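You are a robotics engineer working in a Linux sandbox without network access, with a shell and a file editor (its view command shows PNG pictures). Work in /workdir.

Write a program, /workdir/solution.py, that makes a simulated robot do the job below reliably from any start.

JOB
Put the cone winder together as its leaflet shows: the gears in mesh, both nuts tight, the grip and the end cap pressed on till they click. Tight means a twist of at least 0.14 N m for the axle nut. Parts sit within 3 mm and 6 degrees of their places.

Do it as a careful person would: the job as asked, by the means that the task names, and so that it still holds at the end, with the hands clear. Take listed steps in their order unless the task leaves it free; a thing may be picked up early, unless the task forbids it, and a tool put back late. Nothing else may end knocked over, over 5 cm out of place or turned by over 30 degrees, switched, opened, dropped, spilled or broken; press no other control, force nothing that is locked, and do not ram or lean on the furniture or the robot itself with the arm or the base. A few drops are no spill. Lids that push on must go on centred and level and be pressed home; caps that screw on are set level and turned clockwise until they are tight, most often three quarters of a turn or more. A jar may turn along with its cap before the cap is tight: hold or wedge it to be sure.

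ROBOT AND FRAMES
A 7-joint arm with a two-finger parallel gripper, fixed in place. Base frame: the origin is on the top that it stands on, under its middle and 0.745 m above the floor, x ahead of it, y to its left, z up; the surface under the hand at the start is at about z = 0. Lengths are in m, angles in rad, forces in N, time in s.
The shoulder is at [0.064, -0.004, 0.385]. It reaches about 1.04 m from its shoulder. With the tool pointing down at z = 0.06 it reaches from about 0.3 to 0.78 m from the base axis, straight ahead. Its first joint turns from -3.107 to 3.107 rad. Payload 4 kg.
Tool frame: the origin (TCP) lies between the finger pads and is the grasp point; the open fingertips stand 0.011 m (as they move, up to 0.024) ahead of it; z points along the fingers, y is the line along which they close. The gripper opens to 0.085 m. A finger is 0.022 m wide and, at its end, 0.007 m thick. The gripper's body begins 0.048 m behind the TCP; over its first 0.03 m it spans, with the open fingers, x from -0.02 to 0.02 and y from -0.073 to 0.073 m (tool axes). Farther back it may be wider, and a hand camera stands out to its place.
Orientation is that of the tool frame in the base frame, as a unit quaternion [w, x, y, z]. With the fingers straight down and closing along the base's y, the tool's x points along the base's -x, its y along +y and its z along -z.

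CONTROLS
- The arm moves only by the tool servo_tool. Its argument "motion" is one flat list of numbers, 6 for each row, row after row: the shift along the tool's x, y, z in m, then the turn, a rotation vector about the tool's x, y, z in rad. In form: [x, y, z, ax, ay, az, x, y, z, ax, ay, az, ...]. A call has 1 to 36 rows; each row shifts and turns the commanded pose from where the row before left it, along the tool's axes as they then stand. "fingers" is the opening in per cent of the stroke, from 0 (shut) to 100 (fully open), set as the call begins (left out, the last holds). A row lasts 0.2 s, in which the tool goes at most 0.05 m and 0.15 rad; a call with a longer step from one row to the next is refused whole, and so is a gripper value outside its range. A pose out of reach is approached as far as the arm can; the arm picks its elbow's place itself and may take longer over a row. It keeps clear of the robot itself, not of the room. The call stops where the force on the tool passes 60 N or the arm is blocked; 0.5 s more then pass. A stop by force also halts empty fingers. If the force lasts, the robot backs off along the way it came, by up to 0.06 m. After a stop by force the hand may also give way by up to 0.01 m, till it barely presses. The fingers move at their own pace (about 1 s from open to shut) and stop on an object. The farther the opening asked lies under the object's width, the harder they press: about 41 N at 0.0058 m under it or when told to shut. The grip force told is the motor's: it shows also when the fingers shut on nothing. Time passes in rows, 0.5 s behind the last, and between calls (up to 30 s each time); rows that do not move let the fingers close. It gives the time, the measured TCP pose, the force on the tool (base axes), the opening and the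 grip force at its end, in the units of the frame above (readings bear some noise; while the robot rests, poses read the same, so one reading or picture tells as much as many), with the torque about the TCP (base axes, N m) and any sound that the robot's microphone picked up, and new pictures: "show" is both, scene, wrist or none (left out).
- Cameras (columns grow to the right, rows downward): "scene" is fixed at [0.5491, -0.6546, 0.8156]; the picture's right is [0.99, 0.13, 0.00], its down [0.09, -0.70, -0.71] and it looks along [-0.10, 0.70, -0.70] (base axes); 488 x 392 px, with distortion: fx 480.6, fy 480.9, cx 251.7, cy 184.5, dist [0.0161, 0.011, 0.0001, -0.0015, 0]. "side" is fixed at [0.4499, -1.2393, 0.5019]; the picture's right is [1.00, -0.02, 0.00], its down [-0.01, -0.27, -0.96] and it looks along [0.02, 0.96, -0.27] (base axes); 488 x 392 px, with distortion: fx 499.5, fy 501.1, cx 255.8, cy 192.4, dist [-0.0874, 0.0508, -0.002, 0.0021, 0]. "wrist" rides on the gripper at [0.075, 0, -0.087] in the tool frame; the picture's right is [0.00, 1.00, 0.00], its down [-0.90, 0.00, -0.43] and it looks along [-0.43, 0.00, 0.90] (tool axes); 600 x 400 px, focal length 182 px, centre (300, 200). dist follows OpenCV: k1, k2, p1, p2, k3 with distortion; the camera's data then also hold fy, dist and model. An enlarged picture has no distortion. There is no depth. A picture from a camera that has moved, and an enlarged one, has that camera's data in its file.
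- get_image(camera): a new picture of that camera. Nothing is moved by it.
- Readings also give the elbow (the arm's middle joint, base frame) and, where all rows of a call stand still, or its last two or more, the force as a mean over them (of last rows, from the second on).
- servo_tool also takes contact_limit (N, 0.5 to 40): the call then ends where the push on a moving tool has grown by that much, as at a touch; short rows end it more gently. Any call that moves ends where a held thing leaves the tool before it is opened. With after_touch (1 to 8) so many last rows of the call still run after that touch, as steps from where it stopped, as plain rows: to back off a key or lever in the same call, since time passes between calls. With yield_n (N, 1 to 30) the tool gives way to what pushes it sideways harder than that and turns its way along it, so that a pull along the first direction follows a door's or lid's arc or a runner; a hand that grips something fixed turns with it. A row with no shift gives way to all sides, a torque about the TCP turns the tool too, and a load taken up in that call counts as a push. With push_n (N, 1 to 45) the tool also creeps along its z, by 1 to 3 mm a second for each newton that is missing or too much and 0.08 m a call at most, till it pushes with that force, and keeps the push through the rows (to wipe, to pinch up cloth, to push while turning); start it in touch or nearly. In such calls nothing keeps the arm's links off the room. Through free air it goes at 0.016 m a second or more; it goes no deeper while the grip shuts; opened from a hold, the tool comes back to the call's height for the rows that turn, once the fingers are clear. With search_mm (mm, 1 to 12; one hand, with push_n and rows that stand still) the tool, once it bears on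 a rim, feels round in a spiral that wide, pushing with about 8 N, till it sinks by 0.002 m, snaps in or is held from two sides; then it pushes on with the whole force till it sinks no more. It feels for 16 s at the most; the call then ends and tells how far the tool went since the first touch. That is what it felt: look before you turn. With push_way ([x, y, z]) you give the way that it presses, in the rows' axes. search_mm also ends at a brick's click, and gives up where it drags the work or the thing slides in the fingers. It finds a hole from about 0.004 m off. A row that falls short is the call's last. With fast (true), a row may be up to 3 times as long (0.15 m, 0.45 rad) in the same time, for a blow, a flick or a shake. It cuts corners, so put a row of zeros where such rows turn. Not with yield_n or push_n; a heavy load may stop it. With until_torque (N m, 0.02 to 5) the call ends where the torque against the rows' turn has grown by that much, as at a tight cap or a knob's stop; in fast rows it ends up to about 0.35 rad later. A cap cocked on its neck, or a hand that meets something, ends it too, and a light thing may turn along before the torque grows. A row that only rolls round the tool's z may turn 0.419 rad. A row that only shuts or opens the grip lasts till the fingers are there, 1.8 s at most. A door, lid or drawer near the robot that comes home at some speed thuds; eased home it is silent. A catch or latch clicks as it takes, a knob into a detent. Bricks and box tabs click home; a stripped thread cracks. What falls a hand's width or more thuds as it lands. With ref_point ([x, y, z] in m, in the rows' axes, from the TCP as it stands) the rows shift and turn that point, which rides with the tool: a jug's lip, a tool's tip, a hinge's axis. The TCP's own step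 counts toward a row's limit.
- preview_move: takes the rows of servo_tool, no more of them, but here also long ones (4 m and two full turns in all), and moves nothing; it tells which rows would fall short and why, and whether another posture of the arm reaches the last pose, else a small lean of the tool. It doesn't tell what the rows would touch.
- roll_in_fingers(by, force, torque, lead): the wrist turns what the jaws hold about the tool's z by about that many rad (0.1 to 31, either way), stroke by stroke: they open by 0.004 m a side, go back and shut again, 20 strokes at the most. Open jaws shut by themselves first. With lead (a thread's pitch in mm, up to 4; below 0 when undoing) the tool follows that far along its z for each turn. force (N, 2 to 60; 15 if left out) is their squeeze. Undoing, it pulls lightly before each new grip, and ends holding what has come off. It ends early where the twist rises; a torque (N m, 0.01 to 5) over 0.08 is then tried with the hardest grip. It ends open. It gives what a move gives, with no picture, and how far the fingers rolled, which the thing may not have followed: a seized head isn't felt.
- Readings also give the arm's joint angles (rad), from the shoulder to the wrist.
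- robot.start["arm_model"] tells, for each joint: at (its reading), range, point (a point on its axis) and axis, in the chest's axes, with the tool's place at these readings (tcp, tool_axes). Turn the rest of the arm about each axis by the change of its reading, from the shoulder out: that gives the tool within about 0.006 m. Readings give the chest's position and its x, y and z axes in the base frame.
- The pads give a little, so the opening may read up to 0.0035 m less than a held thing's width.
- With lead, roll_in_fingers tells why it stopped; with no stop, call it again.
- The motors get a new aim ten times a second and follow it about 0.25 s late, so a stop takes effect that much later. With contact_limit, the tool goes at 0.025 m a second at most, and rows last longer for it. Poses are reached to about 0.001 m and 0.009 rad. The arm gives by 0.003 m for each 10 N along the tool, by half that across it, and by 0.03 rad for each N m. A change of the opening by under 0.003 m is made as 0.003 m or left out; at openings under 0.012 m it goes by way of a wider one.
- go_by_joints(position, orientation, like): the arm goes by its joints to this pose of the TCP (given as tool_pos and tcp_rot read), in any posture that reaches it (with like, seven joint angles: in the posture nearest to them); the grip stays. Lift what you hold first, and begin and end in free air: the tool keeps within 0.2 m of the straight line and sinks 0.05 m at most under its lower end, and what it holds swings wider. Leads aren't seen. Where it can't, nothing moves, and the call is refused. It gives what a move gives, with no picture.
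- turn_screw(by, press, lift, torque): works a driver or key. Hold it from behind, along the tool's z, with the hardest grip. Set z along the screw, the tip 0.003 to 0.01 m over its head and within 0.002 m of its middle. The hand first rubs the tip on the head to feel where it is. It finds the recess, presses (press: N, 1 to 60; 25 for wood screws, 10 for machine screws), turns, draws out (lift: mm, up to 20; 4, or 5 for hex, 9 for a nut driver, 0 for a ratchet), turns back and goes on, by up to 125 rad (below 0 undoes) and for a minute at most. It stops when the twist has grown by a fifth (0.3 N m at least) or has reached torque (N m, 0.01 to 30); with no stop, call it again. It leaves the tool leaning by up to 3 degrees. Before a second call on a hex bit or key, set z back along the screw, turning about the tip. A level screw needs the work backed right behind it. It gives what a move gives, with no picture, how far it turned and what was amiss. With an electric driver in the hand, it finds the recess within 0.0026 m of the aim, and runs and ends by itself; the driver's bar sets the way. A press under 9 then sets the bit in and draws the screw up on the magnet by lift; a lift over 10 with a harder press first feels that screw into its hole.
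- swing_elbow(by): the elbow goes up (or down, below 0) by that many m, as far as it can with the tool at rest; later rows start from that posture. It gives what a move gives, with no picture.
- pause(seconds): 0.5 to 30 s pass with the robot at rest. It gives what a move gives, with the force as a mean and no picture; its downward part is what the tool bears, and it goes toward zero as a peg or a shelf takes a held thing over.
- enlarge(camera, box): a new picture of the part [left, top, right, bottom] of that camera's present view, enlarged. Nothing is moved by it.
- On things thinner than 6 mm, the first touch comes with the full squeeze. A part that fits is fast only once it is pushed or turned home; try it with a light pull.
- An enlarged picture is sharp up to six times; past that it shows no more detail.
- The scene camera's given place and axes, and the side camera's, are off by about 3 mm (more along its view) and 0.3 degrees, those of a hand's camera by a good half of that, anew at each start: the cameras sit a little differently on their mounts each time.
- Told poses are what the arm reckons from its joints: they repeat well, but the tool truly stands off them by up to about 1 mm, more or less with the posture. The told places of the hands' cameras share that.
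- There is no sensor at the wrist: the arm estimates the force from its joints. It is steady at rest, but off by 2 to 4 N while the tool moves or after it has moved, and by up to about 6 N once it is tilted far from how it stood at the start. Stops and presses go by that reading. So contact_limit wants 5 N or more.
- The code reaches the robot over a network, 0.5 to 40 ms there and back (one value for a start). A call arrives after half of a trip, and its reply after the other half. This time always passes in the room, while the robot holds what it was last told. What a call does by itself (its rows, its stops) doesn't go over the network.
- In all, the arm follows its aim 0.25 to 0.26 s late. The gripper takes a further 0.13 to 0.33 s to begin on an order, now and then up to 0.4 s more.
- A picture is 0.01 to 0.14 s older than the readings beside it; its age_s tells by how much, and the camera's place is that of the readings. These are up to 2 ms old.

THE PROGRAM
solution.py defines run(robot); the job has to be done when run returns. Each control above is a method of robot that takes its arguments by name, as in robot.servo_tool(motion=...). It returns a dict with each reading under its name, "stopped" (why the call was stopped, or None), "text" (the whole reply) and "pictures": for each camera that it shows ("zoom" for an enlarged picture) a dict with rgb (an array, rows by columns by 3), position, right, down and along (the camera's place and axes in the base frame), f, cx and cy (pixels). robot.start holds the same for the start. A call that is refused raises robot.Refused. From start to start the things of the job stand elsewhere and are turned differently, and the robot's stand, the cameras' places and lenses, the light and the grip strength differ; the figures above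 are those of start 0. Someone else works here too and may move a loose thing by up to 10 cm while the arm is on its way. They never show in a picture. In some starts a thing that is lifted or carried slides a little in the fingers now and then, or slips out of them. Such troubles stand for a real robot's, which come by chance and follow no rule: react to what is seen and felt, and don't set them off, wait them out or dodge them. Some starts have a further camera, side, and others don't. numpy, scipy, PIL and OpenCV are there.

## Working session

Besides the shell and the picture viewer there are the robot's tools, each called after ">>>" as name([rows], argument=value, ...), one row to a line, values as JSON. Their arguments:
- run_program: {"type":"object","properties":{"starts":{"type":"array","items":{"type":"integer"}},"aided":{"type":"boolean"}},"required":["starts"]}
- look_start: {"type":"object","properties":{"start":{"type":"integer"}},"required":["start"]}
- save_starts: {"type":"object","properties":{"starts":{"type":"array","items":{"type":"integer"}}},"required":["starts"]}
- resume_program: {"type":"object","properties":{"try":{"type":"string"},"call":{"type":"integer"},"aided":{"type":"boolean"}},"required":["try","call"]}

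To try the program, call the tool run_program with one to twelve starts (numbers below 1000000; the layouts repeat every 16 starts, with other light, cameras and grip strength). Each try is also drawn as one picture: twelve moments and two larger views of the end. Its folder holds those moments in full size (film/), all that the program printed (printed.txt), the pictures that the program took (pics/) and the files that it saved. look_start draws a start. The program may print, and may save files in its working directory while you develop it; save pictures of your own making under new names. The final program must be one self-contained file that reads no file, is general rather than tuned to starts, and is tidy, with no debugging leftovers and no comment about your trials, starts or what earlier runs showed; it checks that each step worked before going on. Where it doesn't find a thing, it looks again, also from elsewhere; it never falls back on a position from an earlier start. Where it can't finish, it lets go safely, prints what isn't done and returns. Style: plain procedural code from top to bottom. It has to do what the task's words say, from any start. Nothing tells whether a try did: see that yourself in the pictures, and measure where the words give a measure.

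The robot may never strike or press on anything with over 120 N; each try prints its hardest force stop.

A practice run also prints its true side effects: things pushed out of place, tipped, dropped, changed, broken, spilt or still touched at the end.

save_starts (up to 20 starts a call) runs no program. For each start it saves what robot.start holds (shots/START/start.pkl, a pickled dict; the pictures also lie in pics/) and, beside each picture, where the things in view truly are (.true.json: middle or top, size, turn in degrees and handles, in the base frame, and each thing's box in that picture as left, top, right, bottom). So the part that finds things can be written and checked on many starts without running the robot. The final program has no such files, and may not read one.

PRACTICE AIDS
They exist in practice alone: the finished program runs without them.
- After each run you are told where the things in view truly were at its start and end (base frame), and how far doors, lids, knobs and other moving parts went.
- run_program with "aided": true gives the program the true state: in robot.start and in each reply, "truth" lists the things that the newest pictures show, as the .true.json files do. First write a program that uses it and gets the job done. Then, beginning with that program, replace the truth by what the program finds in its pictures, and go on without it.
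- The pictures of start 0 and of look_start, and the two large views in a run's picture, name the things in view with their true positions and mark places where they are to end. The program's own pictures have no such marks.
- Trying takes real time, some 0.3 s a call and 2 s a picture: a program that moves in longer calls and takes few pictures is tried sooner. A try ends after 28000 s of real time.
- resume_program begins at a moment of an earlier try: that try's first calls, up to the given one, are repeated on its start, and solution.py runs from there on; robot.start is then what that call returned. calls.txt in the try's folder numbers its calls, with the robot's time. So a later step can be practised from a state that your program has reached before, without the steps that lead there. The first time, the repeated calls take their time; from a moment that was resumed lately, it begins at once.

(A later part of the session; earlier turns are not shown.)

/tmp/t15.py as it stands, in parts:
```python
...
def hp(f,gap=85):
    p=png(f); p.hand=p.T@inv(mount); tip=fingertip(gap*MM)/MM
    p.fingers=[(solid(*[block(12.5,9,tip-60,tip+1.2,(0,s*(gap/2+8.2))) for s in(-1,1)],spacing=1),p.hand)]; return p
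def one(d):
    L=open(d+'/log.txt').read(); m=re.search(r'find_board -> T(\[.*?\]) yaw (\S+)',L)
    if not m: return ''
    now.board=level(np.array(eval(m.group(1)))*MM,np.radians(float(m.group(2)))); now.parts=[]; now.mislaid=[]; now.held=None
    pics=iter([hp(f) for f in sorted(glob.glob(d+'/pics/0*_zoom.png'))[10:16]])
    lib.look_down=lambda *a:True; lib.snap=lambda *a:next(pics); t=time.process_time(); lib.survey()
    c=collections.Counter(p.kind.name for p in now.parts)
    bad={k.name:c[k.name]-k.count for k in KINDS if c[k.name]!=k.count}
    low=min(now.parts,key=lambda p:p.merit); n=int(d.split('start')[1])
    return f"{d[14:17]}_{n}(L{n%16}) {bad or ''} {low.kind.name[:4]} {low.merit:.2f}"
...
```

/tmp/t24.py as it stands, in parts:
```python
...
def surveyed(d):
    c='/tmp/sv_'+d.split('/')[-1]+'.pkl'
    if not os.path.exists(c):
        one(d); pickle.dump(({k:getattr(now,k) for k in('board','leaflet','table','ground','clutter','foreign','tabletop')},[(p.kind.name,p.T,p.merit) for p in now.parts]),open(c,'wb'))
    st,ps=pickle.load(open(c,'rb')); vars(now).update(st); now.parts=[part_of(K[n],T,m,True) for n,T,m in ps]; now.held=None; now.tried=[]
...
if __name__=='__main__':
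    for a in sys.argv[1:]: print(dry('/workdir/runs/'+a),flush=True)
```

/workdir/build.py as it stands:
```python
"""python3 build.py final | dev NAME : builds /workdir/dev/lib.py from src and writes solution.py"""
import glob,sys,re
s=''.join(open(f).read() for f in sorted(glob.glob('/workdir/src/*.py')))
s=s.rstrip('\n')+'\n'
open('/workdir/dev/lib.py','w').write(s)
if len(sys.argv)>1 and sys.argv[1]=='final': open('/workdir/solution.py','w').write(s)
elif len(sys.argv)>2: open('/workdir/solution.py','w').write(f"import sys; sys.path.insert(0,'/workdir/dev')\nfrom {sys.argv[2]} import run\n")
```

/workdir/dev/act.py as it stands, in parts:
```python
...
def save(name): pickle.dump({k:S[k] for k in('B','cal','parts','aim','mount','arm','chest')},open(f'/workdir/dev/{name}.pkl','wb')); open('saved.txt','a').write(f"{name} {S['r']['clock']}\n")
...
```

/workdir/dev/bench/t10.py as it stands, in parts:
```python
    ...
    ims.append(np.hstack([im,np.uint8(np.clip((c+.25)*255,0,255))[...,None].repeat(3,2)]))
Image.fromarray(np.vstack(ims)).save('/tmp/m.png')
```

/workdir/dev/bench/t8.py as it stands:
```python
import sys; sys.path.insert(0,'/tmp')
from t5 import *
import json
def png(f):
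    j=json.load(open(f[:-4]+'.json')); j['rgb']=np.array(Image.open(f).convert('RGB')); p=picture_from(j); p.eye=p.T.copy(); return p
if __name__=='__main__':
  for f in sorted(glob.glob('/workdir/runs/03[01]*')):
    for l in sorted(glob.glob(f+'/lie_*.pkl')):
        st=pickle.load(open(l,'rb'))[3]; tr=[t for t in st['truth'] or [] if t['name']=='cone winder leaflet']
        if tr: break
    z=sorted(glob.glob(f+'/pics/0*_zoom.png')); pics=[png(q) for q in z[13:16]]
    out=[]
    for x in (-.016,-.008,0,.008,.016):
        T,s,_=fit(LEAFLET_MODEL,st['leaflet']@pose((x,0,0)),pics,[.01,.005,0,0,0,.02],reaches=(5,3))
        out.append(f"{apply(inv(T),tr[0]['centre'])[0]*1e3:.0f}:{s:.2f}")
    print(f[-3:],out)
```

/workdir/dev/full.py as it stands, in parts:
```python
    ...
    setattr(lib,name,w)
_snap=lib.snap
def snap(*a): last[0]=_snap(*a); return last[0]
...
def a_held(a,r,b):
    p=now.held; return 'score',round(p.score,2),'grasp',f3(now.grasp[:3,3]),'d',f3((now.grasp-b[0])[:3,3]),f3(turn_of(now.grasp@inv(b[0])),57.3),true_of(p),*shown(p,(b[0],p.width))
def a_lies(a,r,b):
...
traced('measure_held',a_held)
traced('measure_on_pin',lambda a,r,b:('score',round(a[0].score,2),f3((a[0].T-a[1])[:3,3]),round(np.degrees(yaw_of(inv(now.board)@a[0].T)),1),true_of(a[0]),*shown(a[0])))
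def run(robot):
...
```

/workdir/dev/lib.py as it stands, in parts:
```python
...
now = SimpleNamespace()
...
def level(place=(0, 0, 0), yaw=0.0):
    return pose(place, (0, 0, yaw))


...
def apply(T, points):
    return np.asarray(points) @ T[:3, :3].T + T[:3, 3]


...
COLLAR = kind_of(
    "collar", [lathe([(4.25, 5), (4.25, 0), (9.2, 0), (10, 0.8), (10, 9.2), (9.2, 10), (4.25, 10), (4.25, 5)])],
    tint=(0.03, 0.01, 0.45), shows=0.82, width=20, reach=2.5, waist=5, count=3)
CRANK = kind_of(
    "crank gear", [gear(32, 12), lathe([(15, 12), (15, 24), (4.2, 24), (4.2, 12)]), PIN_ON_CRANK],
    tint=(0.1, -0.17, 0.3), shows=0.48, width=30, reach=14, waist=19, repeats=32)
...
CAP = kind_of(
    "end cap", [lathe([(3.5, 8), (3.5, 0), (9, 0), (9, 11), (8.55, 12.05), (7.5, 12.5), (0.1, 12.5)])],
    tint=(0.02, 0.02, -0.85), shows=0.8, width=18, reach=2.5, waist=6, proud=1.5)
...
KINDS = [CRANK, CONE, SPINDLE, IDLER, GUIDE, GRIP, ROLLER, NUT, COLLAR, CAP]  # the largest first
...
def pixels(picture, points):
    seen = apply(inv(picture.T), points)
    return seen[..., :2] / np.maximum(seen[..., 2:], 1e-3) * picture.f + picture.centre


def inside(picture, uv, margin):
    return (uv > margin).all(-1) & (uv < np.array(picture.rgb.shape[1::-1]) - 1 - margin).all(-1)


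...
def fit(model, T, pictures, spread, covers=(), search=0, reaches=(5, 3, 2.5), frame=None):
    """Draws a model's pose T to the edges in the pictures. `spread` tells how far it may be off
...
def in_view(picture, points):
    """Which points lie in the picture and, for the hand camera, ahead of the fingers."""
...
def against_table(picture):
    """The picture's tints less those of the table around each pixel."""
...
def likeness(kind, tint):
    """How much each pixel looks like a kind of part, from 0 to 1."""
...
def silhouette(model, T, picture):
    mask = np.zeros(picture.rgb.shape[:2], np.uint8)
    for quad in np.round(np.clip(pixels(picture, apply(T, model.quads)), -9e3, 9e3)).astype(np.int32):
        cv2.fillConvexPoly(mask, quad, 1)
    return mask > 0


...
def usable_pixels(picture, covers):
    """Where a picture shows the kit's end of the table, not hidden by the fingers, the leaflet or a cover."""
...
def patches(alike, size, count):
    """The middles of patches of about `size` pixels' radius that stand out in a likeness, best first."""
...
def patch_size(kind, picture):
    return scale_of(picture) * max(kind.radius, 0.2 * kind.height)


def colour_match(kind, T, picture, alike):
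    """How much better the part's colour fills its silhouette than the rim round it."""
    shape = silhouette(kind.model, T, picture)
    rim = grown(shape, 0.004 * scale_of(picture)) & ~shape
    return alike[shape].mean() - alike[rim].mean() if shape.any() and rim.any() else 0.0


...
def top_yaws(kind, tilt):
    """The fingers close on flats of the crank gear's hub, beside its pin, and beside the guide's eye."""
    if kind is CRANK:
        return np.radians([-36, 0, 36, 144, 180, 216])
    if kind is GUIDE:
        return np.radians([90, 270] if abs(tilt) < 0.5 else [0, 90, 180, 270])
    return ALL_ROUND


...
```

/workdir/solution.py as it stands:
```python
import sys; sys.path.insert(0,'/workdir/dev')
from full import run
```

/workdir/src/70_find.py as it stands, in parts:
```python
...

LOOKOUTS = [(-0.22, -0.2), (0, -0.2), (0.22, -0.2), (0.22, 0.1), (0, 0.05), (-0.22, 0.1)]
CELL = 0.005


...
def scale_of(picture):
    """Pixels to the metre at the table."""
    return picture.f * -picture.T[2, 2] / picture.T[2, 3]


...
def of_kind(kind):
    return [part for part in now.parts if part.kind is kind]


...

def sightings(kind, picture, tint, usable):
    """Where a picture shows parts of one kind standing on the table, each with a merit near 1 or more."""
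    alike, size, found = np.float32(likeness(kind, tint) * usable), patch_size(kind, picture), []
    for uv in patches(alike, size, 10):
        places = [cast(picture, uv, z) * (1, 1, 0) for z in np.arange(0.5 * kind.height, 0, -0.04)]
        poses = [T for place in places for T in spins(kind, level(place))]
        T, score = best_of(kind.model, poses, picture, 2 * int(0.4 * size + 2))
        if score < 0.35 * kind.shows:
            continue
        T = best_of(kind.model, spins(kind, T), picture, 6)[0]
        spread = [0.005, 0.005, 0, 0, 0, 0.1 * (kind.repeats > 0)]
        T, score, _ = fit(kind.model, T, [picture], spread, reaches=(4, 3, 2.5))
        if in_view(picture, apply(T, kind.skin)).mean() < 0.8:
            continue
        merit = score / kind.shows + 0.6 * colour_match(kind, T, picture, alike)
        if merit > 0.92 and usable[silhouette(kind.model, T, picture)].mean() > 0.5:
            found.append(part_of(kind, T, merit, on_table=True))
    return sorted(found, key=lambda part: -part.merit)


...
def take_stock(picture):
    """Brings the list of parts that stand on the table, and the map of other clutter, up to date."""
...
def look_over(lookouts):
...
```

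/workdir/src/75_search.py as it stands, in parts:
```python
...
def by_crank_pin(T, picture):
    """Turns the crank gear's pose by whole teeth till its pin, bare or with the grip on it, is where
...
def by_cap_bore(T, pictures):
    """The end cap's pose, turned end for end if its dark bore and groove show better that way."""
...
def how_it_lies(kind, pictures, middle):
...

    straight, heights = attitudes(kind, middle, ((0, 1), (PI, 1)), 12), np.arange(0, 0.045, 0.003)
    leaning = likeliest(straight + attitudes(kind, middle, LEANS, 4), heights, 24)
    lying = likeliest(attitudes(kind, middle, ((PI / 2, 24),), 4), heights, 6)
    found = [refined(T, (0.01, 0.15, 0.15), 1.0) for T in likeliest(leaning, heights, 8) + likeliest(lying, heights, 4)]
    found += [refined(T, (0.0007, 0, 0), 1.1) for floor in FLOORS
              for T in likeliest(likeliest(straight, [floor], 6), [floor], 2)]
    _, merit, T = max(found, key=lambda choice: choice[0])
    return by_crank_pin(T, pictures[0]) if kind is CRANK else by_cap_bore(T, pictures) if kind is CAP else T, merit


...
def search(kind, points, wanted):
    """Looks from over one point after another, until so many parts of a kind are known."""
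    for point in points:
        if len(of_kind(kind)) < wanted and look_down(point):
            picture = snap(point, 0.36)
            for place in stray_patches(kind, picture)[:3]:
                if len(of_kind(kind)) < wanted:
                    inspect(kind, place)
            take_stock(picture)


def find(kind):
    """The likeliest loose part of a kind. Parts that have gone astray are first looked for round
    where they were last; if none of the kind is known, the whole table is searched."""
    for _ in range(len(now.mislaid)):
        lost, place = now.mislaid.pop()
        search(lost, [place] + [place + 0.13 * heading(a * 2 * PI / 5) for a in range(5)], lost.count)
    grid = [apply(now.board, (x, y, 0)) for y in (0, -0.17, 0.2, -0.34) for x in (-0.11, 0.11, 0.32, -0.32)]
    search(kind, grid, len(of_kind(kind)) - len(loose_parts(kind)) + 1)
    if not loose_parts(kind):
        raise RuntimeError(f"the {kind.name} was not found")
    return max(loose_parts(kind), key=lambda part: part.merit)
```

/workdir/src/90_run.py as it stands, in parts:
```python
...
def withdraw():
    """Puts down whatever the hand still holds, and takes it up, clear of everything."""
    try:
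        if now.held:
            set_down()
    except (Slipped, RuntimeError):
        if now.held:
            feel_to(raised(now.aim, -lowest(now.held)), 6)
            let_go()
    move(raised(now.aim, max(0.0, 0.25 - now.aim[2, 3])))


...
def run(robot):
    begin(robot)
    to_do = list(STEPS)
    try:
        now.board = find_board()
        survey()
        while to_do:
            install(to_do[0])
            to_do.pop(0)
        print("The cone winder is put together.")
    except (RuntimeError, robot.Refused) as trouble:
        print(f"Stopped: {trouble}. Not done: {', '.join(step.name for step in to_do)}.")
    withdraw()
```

```bash
cd /workdir; for a in "184 44 275" "179 44 325" "180 108 160"; do set -- $a; echo == $1; grep -E '^## ' runs/036_start$1/log.txt | awk -v a=$2 -v b=$3 '($2=="LOST")||($2>=a && $2<=b)' | grep -E 'survey|find |how_it|LOST|mislay' | sed -E 's/\[2\] //; s/yaw \S+ //g' | cut -c4-175; done;  grep -E '^## (3[0-2][0-9]) ' runs/036_start182/log.txt | cut -c1-200
```

```text
== 184
44 68 survey -> None cran cone spin idle yarn grip roll nut nut coll coll end 
44 68 find collar -> collar T[415.6, -489.4, -0.0] lean 0.0
70 137 find collar -> collar T[320.4, -347.2, 18.6] lean 0.0
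70 137 find collar -> collar T[163.8, -602.3, 0.0] lean 0.0
97 175 find collar -> collar T[320.4, -427.7, 18.4] lean 0.0
112 200 how_it_lies collar [368.2, -296.2, 18.3] -> ('T[371.3, -292.8, -0.0] lean 0.0', 0.458) low -0.0 TRUE-d [-51.3, -54.2, 18.0] tilt 0 dbg 9
120 220 how_it_lies collar [262.4, -587.1, 56.6] -> ('T[287.7, -583.9, -2.2] lean 94.8', 0.5489) low -12.9 TRUE-d [32.4, 160.9, 25.7] tilt 0 dbg 10
185 400 how_it_lies collar [368.2, -572.7, 19.1] -> ('T[366.8, -585.1, 3.2] lean 91.6', 0.7087) low -7.0 TRUE-d [-46.7, 162.1, 19.9] tilt 0 dbg 11
197 428 how_it_lies collar [461.7, -656.5, 8.3] -> ('T[481.1, -664.9, 1.3] lean 16.9', 0.7609) low -1.3 TRUE-d [-159.6, 236.8, 16.9] tilt 0 dbg 12
205 453 how_it_lies collar [537.5, -818.0, 21.2] -> ('T[535.9, -822.1, 30.4] lean 98.0', 0.7387) low 19.3 TRUE-d [-218.6, 389.9, -6.7] tilt 0 dbg 13
213 478 how_it_lies collar [575.2, -825.2, -5.2] -> ('T[600.0, -827.8, -1.0] lean 126.2', 0.4864) low -14.4 TRUE-d [-279.9, 395.8, 26.9] tilt 0 dbg 14
232 536 how_it_lies collar [368.4, -296.1, 18.7] -> ('T[371.8, -292.7, -0.0] lean 0.0', 0.4207) low -0.0 TRUE-d [-51.8, -54.3, 18.0] tilt 0 dbg 15
250 587 how_it_lies collar [272.6, -296.2, 18.1] -> ('T[258.4, -296.4, -2.3] lean 68.0', 0.7236) low -11.2 TRUE-d [56.9, -50.1, 23.5] tilt 0 dbg 16
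261 613 find collar -> collar T[17.5, -314.3, 0.0] lean 0.0
== 179
46 70 survey -> None cran cone spin idle yarn grip roll nut nut coll coll end 
46 70 find collar -> collar T[435.7, -531.8, 0.0] lean 0.0
61 127 mislay collar -> None
LOST 61 collar T[388.8, -493.3, 159.2] lean 179.3 board [-42.3, 69.1, 159.2]
74 150 how_it_lies collar [396.9, -501.1, -1.4] -> ('T[396.6, -501.2, 0.3] lean 0.0', 1.3263) low 0.3 TRUE-d [-0.6, 0.2, -0.3] tilt 0 dbg 3
130 306 how_it_lies collar [319.8, -579.7, 64.7] -> ('T[310.5, -587.2, 12.9] lean 91.0', 0.7929) low 2.8 TRUE-d [-115.9, 28.6, -7.9] tilt 0 dbg 4
142 333 how_it_lies collar [367.7, -673.7, 19.2] -> ('T[368.0, -683.9, 0.3] lean 93.3', 0.5781) low -10.2 TRUE-d [29.2, 187.8, 5.0] tilt 0 dbg 5
165 384 how_it_lies collar [431.8, -737.9, 24.3] -> ('T[424.2, -735.0, 28.0] lean 98.1', 0.6373) low 16.9 TRUE-d [-23.7, 232.0, -22.3] tilt 0 dbg 6
173 409 how_it_lies collar [377.1, -789.7, -10.6] -> ('T[352.3, -770.3, 52.9] lean 66.1', 0.4788) low 44.2 TRUE-d [-153.3, 213.8, -50.0] tilt 0 dbg 7
181 433 how_it_lies collar [459.6, -752.3, 4.1] -> ('T[482.2, -746.2, 29.1] lean 97.3', 0.5905) low 18.1 TRUE-d [-87.4, 240.3, -23.4] tilt 0 dbg 8
181 433 find collar -> collar T[396.6, -501.2, 0.0] lean 0.0
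207 480 find collar -> collar T[320.2, -447.7, 18.8] lean 0.0
207 480 find collar -> collar T[198.6, -561.9, -0.0] lean 0.0
233 517 find collar -> collar T[320.0, -528.2, 19.9] lean 0.0
264 597 how_it_lies collar [431.2, -735.8, 28.1] -> ('T[428.4, -733.0, 56.6] lean 68.8', 0.2518) low 47.6 TRUE-d [-112.5, 202.8, -35.4] tilt 0 dbg 17
275 625 how_it_lies collar [319.8, -579.8, 65.8] -> ('T[309.4, -588.7, 14.1] lean 91.5', 0.7312) low 3.9 TRUE-d [6.2, 63.1, 9.0] tilt 0 dbg 18
310 714 how_it_lies collar [367.7, -673.4, 18.7] -> ('T[357.6, -694.6, 23.4] lean 95.6', 0.6307) low 12.6 TRUE-d [-37.5, 161.6, 0.1] tilt 0 dbg 19
314 731 find collar -> collar T[214.2, -245.4, 0.0] lean 0.0
== 180
111 203 mislay collar -> None
LOST 111 collar T[523.4, -266.5, 160.2] lean 179.6 board [123.3, -138.6, 160.2]
127 229 how_it_lies collar [598.0, -212.6, 18.2] -> ('T[614.5, -227.3, 19.2] lean 88.1', 0.6021) low 9.2 TRUE-d [-82.2, 147.5, 3.7] tilt 0 dbg 11
138 254 how_it_lies collar [665.7, -144.6, 17.0] -> ('T[671.0, -156.3, 16.1] lean 90.0', 0.6042) low 6.1 TRUE-d [-145.2, 84.2, 6.9] tilt 0 dbg 12
149 279 how_it_lies collar [565.3, -112.6, 65.3] -> ('T[563.4, -128.6, 13.4] lean 105.4', 0.4859) low 1.4 TRUE-d [-38.8, 50.8, 10.9] tilt 0 dbg 13
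149 279 find collar -> collar T[445.9, -338.0, 0.0] lean 0.0
## 301 832 how_it_lies grip [2] [109.0, 434.3, 29.6] -> ('T[104.6, 435.6, 1.1] yaw -0.0 lean 0.0', 1.47) low 1.1 TRUE-d [0.4, 0.4, -1.1] yaw -132.0 tilt 0 dbg 39
## 301 832 inspect grip [105.9, 428.3, 11.2] -> None added
## 301 832 find grip -> grip T[104.6, 435.6, 0.0] yaw -0.0 lean 0.0
## 304 848 measure_on_pin crank gear T[296.0, 320.1, 28.0] yaw -0.1 lean 0.0 -> True score 0.75 [0.3, -0.8, -0.2] 0.2 TRUE-d [0.7, 0.6, 0.2] yaw 0.0 tilt 0 dbg 40
## 309 853 measure_loose grip -> True T[104.5, 435.2, 0.0] yaw -0.0 lean 0.0 TRUE-d [0.5, 0.8, 0.0] yaw -132.0 tilt 0 dbg 41
## 312 862 go_over [559] grip -> T[104.5, 435.2, 44.2] yaw -96.0 lean 180.0
## 316 867 measure_held -> True score 0.53 grasp [0.0, 0.1, 44.8] d [0.0, 0.0, -0.0] [-0.0, 0.2, -0.0] TRUE-d [0.4, 0.8, 0.0] yaw -132.0 tilt 0 dbg 42
## 317 869 pick_up grip [60] -> True
## 323 876 pin_shift grip [259.3, 319.3, 64.0] -> T[0.0, -0.0, -0.0] yaw -0.0 lean 0.0
## 324 876 measure_held -> True score 0.5 grasp [6.3, 5.3, 42.7] d [6.3, 5.2, -2.1] [-8.3, 10.4, -0.7] TRUE-d [-1.0, 0.1, -0.5] yaw 160.0 tilt 6 dbg 43
## 324 876 lower_on grip -> False left 38.1
## 325 876 measure_held -> True score 0.6 grasp [-0.2, 3.7, 43.6] d [-6.6, -1.6, 0.9] [2.8, -10.4, -0.3] TRUE-d [1.3, 0.7, -0.1] yaw 160.0 tilt 6 dbg 44
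## 329 882 go_over [337] grip -> T[104.7, 435.4, 43.8] yaw -96.0 lean 174.3
```

```bash
cd /workdir; cat > /tmp/t30.py <<'E'
import sys; sys.path.insert(0,'/tmp')
from t24 import *
rows=[]
for r,P in (('036_start184',(.017,-.315,0)),('036_start179',(.214,-.245,0))):
    d='/workdir/runs/'+r; surveyed(d); ims=[]
    for f in sorted(glob.glob(d+'/pics/0*_zoom.png'))[10:16]:
        p=hp(f); u=pixels(p,np.array(P)); 
        if not inside(p,u,5): continue
        tint=against_table(p); us=usable_pixels(p,[(SLAB_MODEL,now.board)]); al=np.float32(likeness(COLLAR,tint)*us)
        T,sc,_=fit(COLLAR.model,level(P),[p],[.005,.005,0,0,0,0],search=6,reaches=(4,3,2.5)); sil=silhouette(COLLAR.model,T,p)
        print(r,np.round(u),'view',in_view(p,np.array([P])),'score %.2f col %.2f'%(sc,colour_match(COLLAR,T,p,al)),np.round(tint[sil].mean(0),2),[i for i,q in enumerate(patches(al,patch_size(COLLAR,p),30)) if norm(q-u)<12],us[sil].mean())
        im=p.rgb.copy(); cv2.circle(im,tuple(np.int32(u).tolist()),20,(255,0,255),1); ims.append(im)
    rows+=ims[:2]
Image.fromarray(np.vstack([np.hstack(rows[i:i+2]+[rows[0]*0]*(2-len(rows[i:i+2]))) for i in range(0,len(rows),2)])).save('/tmp/m.png')
E
python3 /tmp/t30.py
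```

```text
036_start184 [439. 127.] view [ True] score 0.76 col 0.25 [0.   0.03 0.03] [11, 14] 1.0
036_start184 [375. 326.] view [ True] score 0.61 col 0.15 [ 0.    0.02 -0.09] [9] 1.0
036_start179 [201. 253.] view [ True] score 0.72 col 0.10 [0.02 0.03 0.01] [] 1.0
036_start179 [371. 379.] view [False] score 0.73 col 0.00 [0.02 0.02 0.01] [] 0.0
```

View /tmp/m.png

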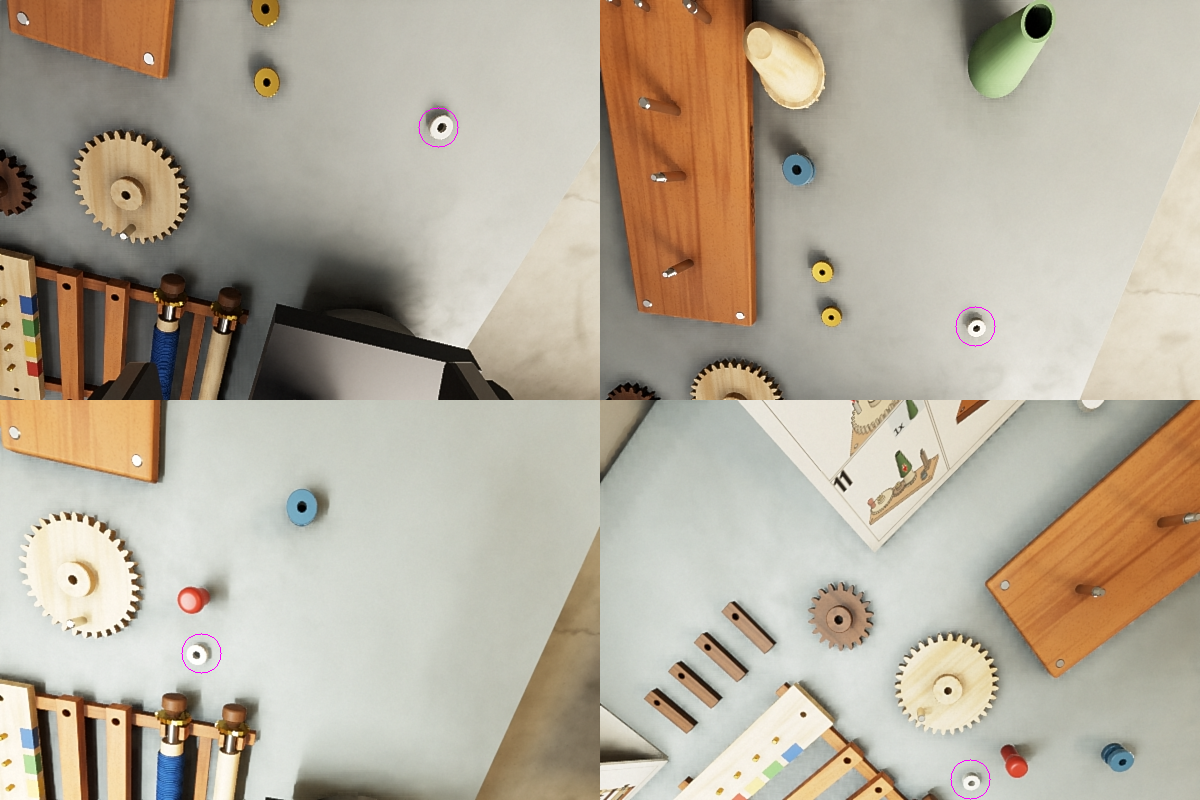

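```bash
cd /workdir; python3 - <<'E'
p='src/70_find.py'; s=open(p).read()
s=s.replace('''def sightings(kind, picture, tint, usable):''','''def bores(picture, tint, usable):
    """Dark dots in a light, colourless rim. A white collar on a pale table shows little else."""
    size = 0.004 * scale_of(picture)
    disc = cv2.getStructuringElement(cv2.MORPH_ELLIPSE, (2 * int(1.5 * size) + 1,) * 2)
    rim = cv2.morphologyEx(tint[..., 2], cv2.MORPH_CLOSE, disc)
    plain = norm(cv2.blur(tint, disc.shape)[..., :2], axis=-1) < 0.12
    return patches(np.float32((rim - tint[..., 2]) * (rim > -0.1) * plain * usable), size, 4)


def sightings(kind, picture, tint, usable):''')
s=s.replace("    for uv in patches(alike, size, 10):\n","    for uv in patches(alike, size, 10) + (bores(picture, tint, usable) if kind is COLLAR else []):\n")
s=s.replace('''LOOKOUTS = [(-0.22, -0.2), (0, -0.2), (0.22, -0.2), (0.22, 0.1), (0, 0.05), (-0.22, 0.1)]
''','''LOOKOUTS = [(-0.22, -0.2), (0, -0.2), (0.22, -0.2), (0.22, 0.1), (0, 0.05), (-0.22, 0.1)]
MORE_LOOKOUTS = [(x, y) for y in (0, -0.17, 0.2, -0.34) for x in (-0.11, 0.11, 0.32, -0.32)]
''')
s=s.replace('''        take_stock(picture)
    now.foreign''','''        take_stock(picture)
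    for lookout in MORE_LOOKOUTS:
        if any(len(of_kind(kind)) < kind.count for kind in KINDS):
            take_stock(*look_over([lookout]))
    now.foreign''')
open(p,'w').write(s)
p='src/75_search.py'; s=open(p).read()
s=s.replace("grid = [apply(now.board, (x, y, 0)) for y in (0, -0.17, 0.2, -0.34) for x in (-0.11, 0.11, 0.32, -0.32)]","grid = [apply(now.board, (x, y, 0)) for x, y in MORE_LOOKOUTS]")
open(p,'w').write(s)
E
python3 build.py dev full; sed -i 's/lib.look_down=lambda \*a:True;/lib.MORE_LOOKOUTS[:]=[]; lib.look_down=lambda *a:True;/' /tmp/t15.py; time python3 /tmp/t15.py 036 032 031 028_start115 029_start141 027_start2
```

```text
Still running in the background as job /tmp/bash_jobs.1000/5d8296101cb8 (pid 9040).
```

```bash
cat /tmp/bash_jobs.1000/5d8296101cb8/stdout /tmp/bash_jobs.1000/5d8296101cb8/stderr; cd /workdir; cat build.py; awk 'length>120{print FILENAME": "FNR": "length}' src/*.py; grep -n "\.score" src/*.py
```

```text
027_2(L2) {'end cap': 1} end  0.94; 028_115(L3)  coll 1.00; 029_141(L13) {'end cap': -1} yarn 1.19; 031_148(L4)  coll 1.08; 031_149(L5)  coll 1.17; 031_150(L6)  coll 1.23; 031_152(L8)  coll 1.13; 031_156(L12)  nut 1.10; 031_157(L13) {'end cap': -1} yarn 1.13; 032_161(L1)  idle 1.17; 032_164(L4)  yarn 1.11; 032_165(L5)  end  0.99; 032_168(L8)  coll 0.93; 032_172(L12)  idle 1.09; 032_173(L13)  coll 1.22; 036_176(L0)  cone 1.26; 036_178(L2)  coll 1.10; 036_179(L3)  coll 0.95; 036_180(L4)  coll 1.09; 036_182(L6)  coll 1.13; 036_184(L8)  coll 1.08; 036_188(L12)  coll 1.22; 036_189(L13)  coll 1.15

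real	12m27.959s
user	23m54.440s
sys	0m16.577s
"""python3 build.py final | dev NAME : builds /workdir/dev/lib.py from src and writes solution.py"""
import glob,sys,re
s=''.join(open(f).read() for f in sorted(glob.glob('/workdir/src/*.py')))
s=s.rstrip('\n')+'\n'
open('/workdir/dev/lib.py','w').write(s)
if len(sys.argv)>1 and sys.argv[1]=='final': open('/workdir/solution.py','w').write(s)
elif len(sys.argv)>2: open('/workdir/solution.py','w').write(f"import sys; sys.path.insert(0,'/workdir/dev')\nfrom {sys.argv[2]} import run\n")
src/80_handle.py:225:    part.score = score
src/85_fit.py:103:    part.score = score
```

```bash
cd /workdir; sed -i '/^    part.score = score$/d' src/*.py; python3 - <<'E'
p='dev/full.py'; s=open(p).read()
s=s.replace("round(p.score,2)","round(SC[0],2)").replace("round(a[0].score,2)","round(SC[0],2)")
s=s.replace("_snap=lib.snap","SC=[0]; _fit=lib.fit\ndef fit(*a,**k):\n    r=_fit(*a,**k); SC[0]=r[1]; return r\nlib.fit=fit\n_snap=lib.snap")
open(p,'w').write(s)
p='src/90_run.py'; s=open(p).read()
s=s.replace("    except (RuntimeError, robot.Refused) as trouble:\n","    except Exception as trouble:\n")
s=s.replace("    except (Slipped, RuntimeError):\n","    except (Slipped, RuntimeError, now.robot.Refused):\n")
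open(p,'w').write(s)
p='src/75_search.py'; s=open(p).read()
s=s.replace('''    return by_crank_pin(T, pictures[0]) if kind is CRANK else by_cap_bore(T, pictures) if kind is CAP else T, merit
''','''    if kind is CRANK:
        T = by_crank_pin(T, pictures[0])
    if kind is CAP:
        T = by_cap_bore(T, pictures)
    return T, merit
''')
open(p,'w').write(s)
E
python3 build.py final; python3 -m pyflakes solution.py 2>&1 | head; wc -l solution.py; grep -nE "open\(|pickle|truth|import " solution.py
```

```text
python3.13: No module named pyflakes
1744 solution.py
10:from types import SimpleNamespace
12:import cv2
13:import numpy as np
14:from numpy.linalg import inv, norm
15:from scipy.ndimage import binary_fill_holes
16:from scipy.optimize import least_squares
17:from scipy.spatial import Delaunay, cKDTree
18:from scipy.spatial.transform import Rotation
```

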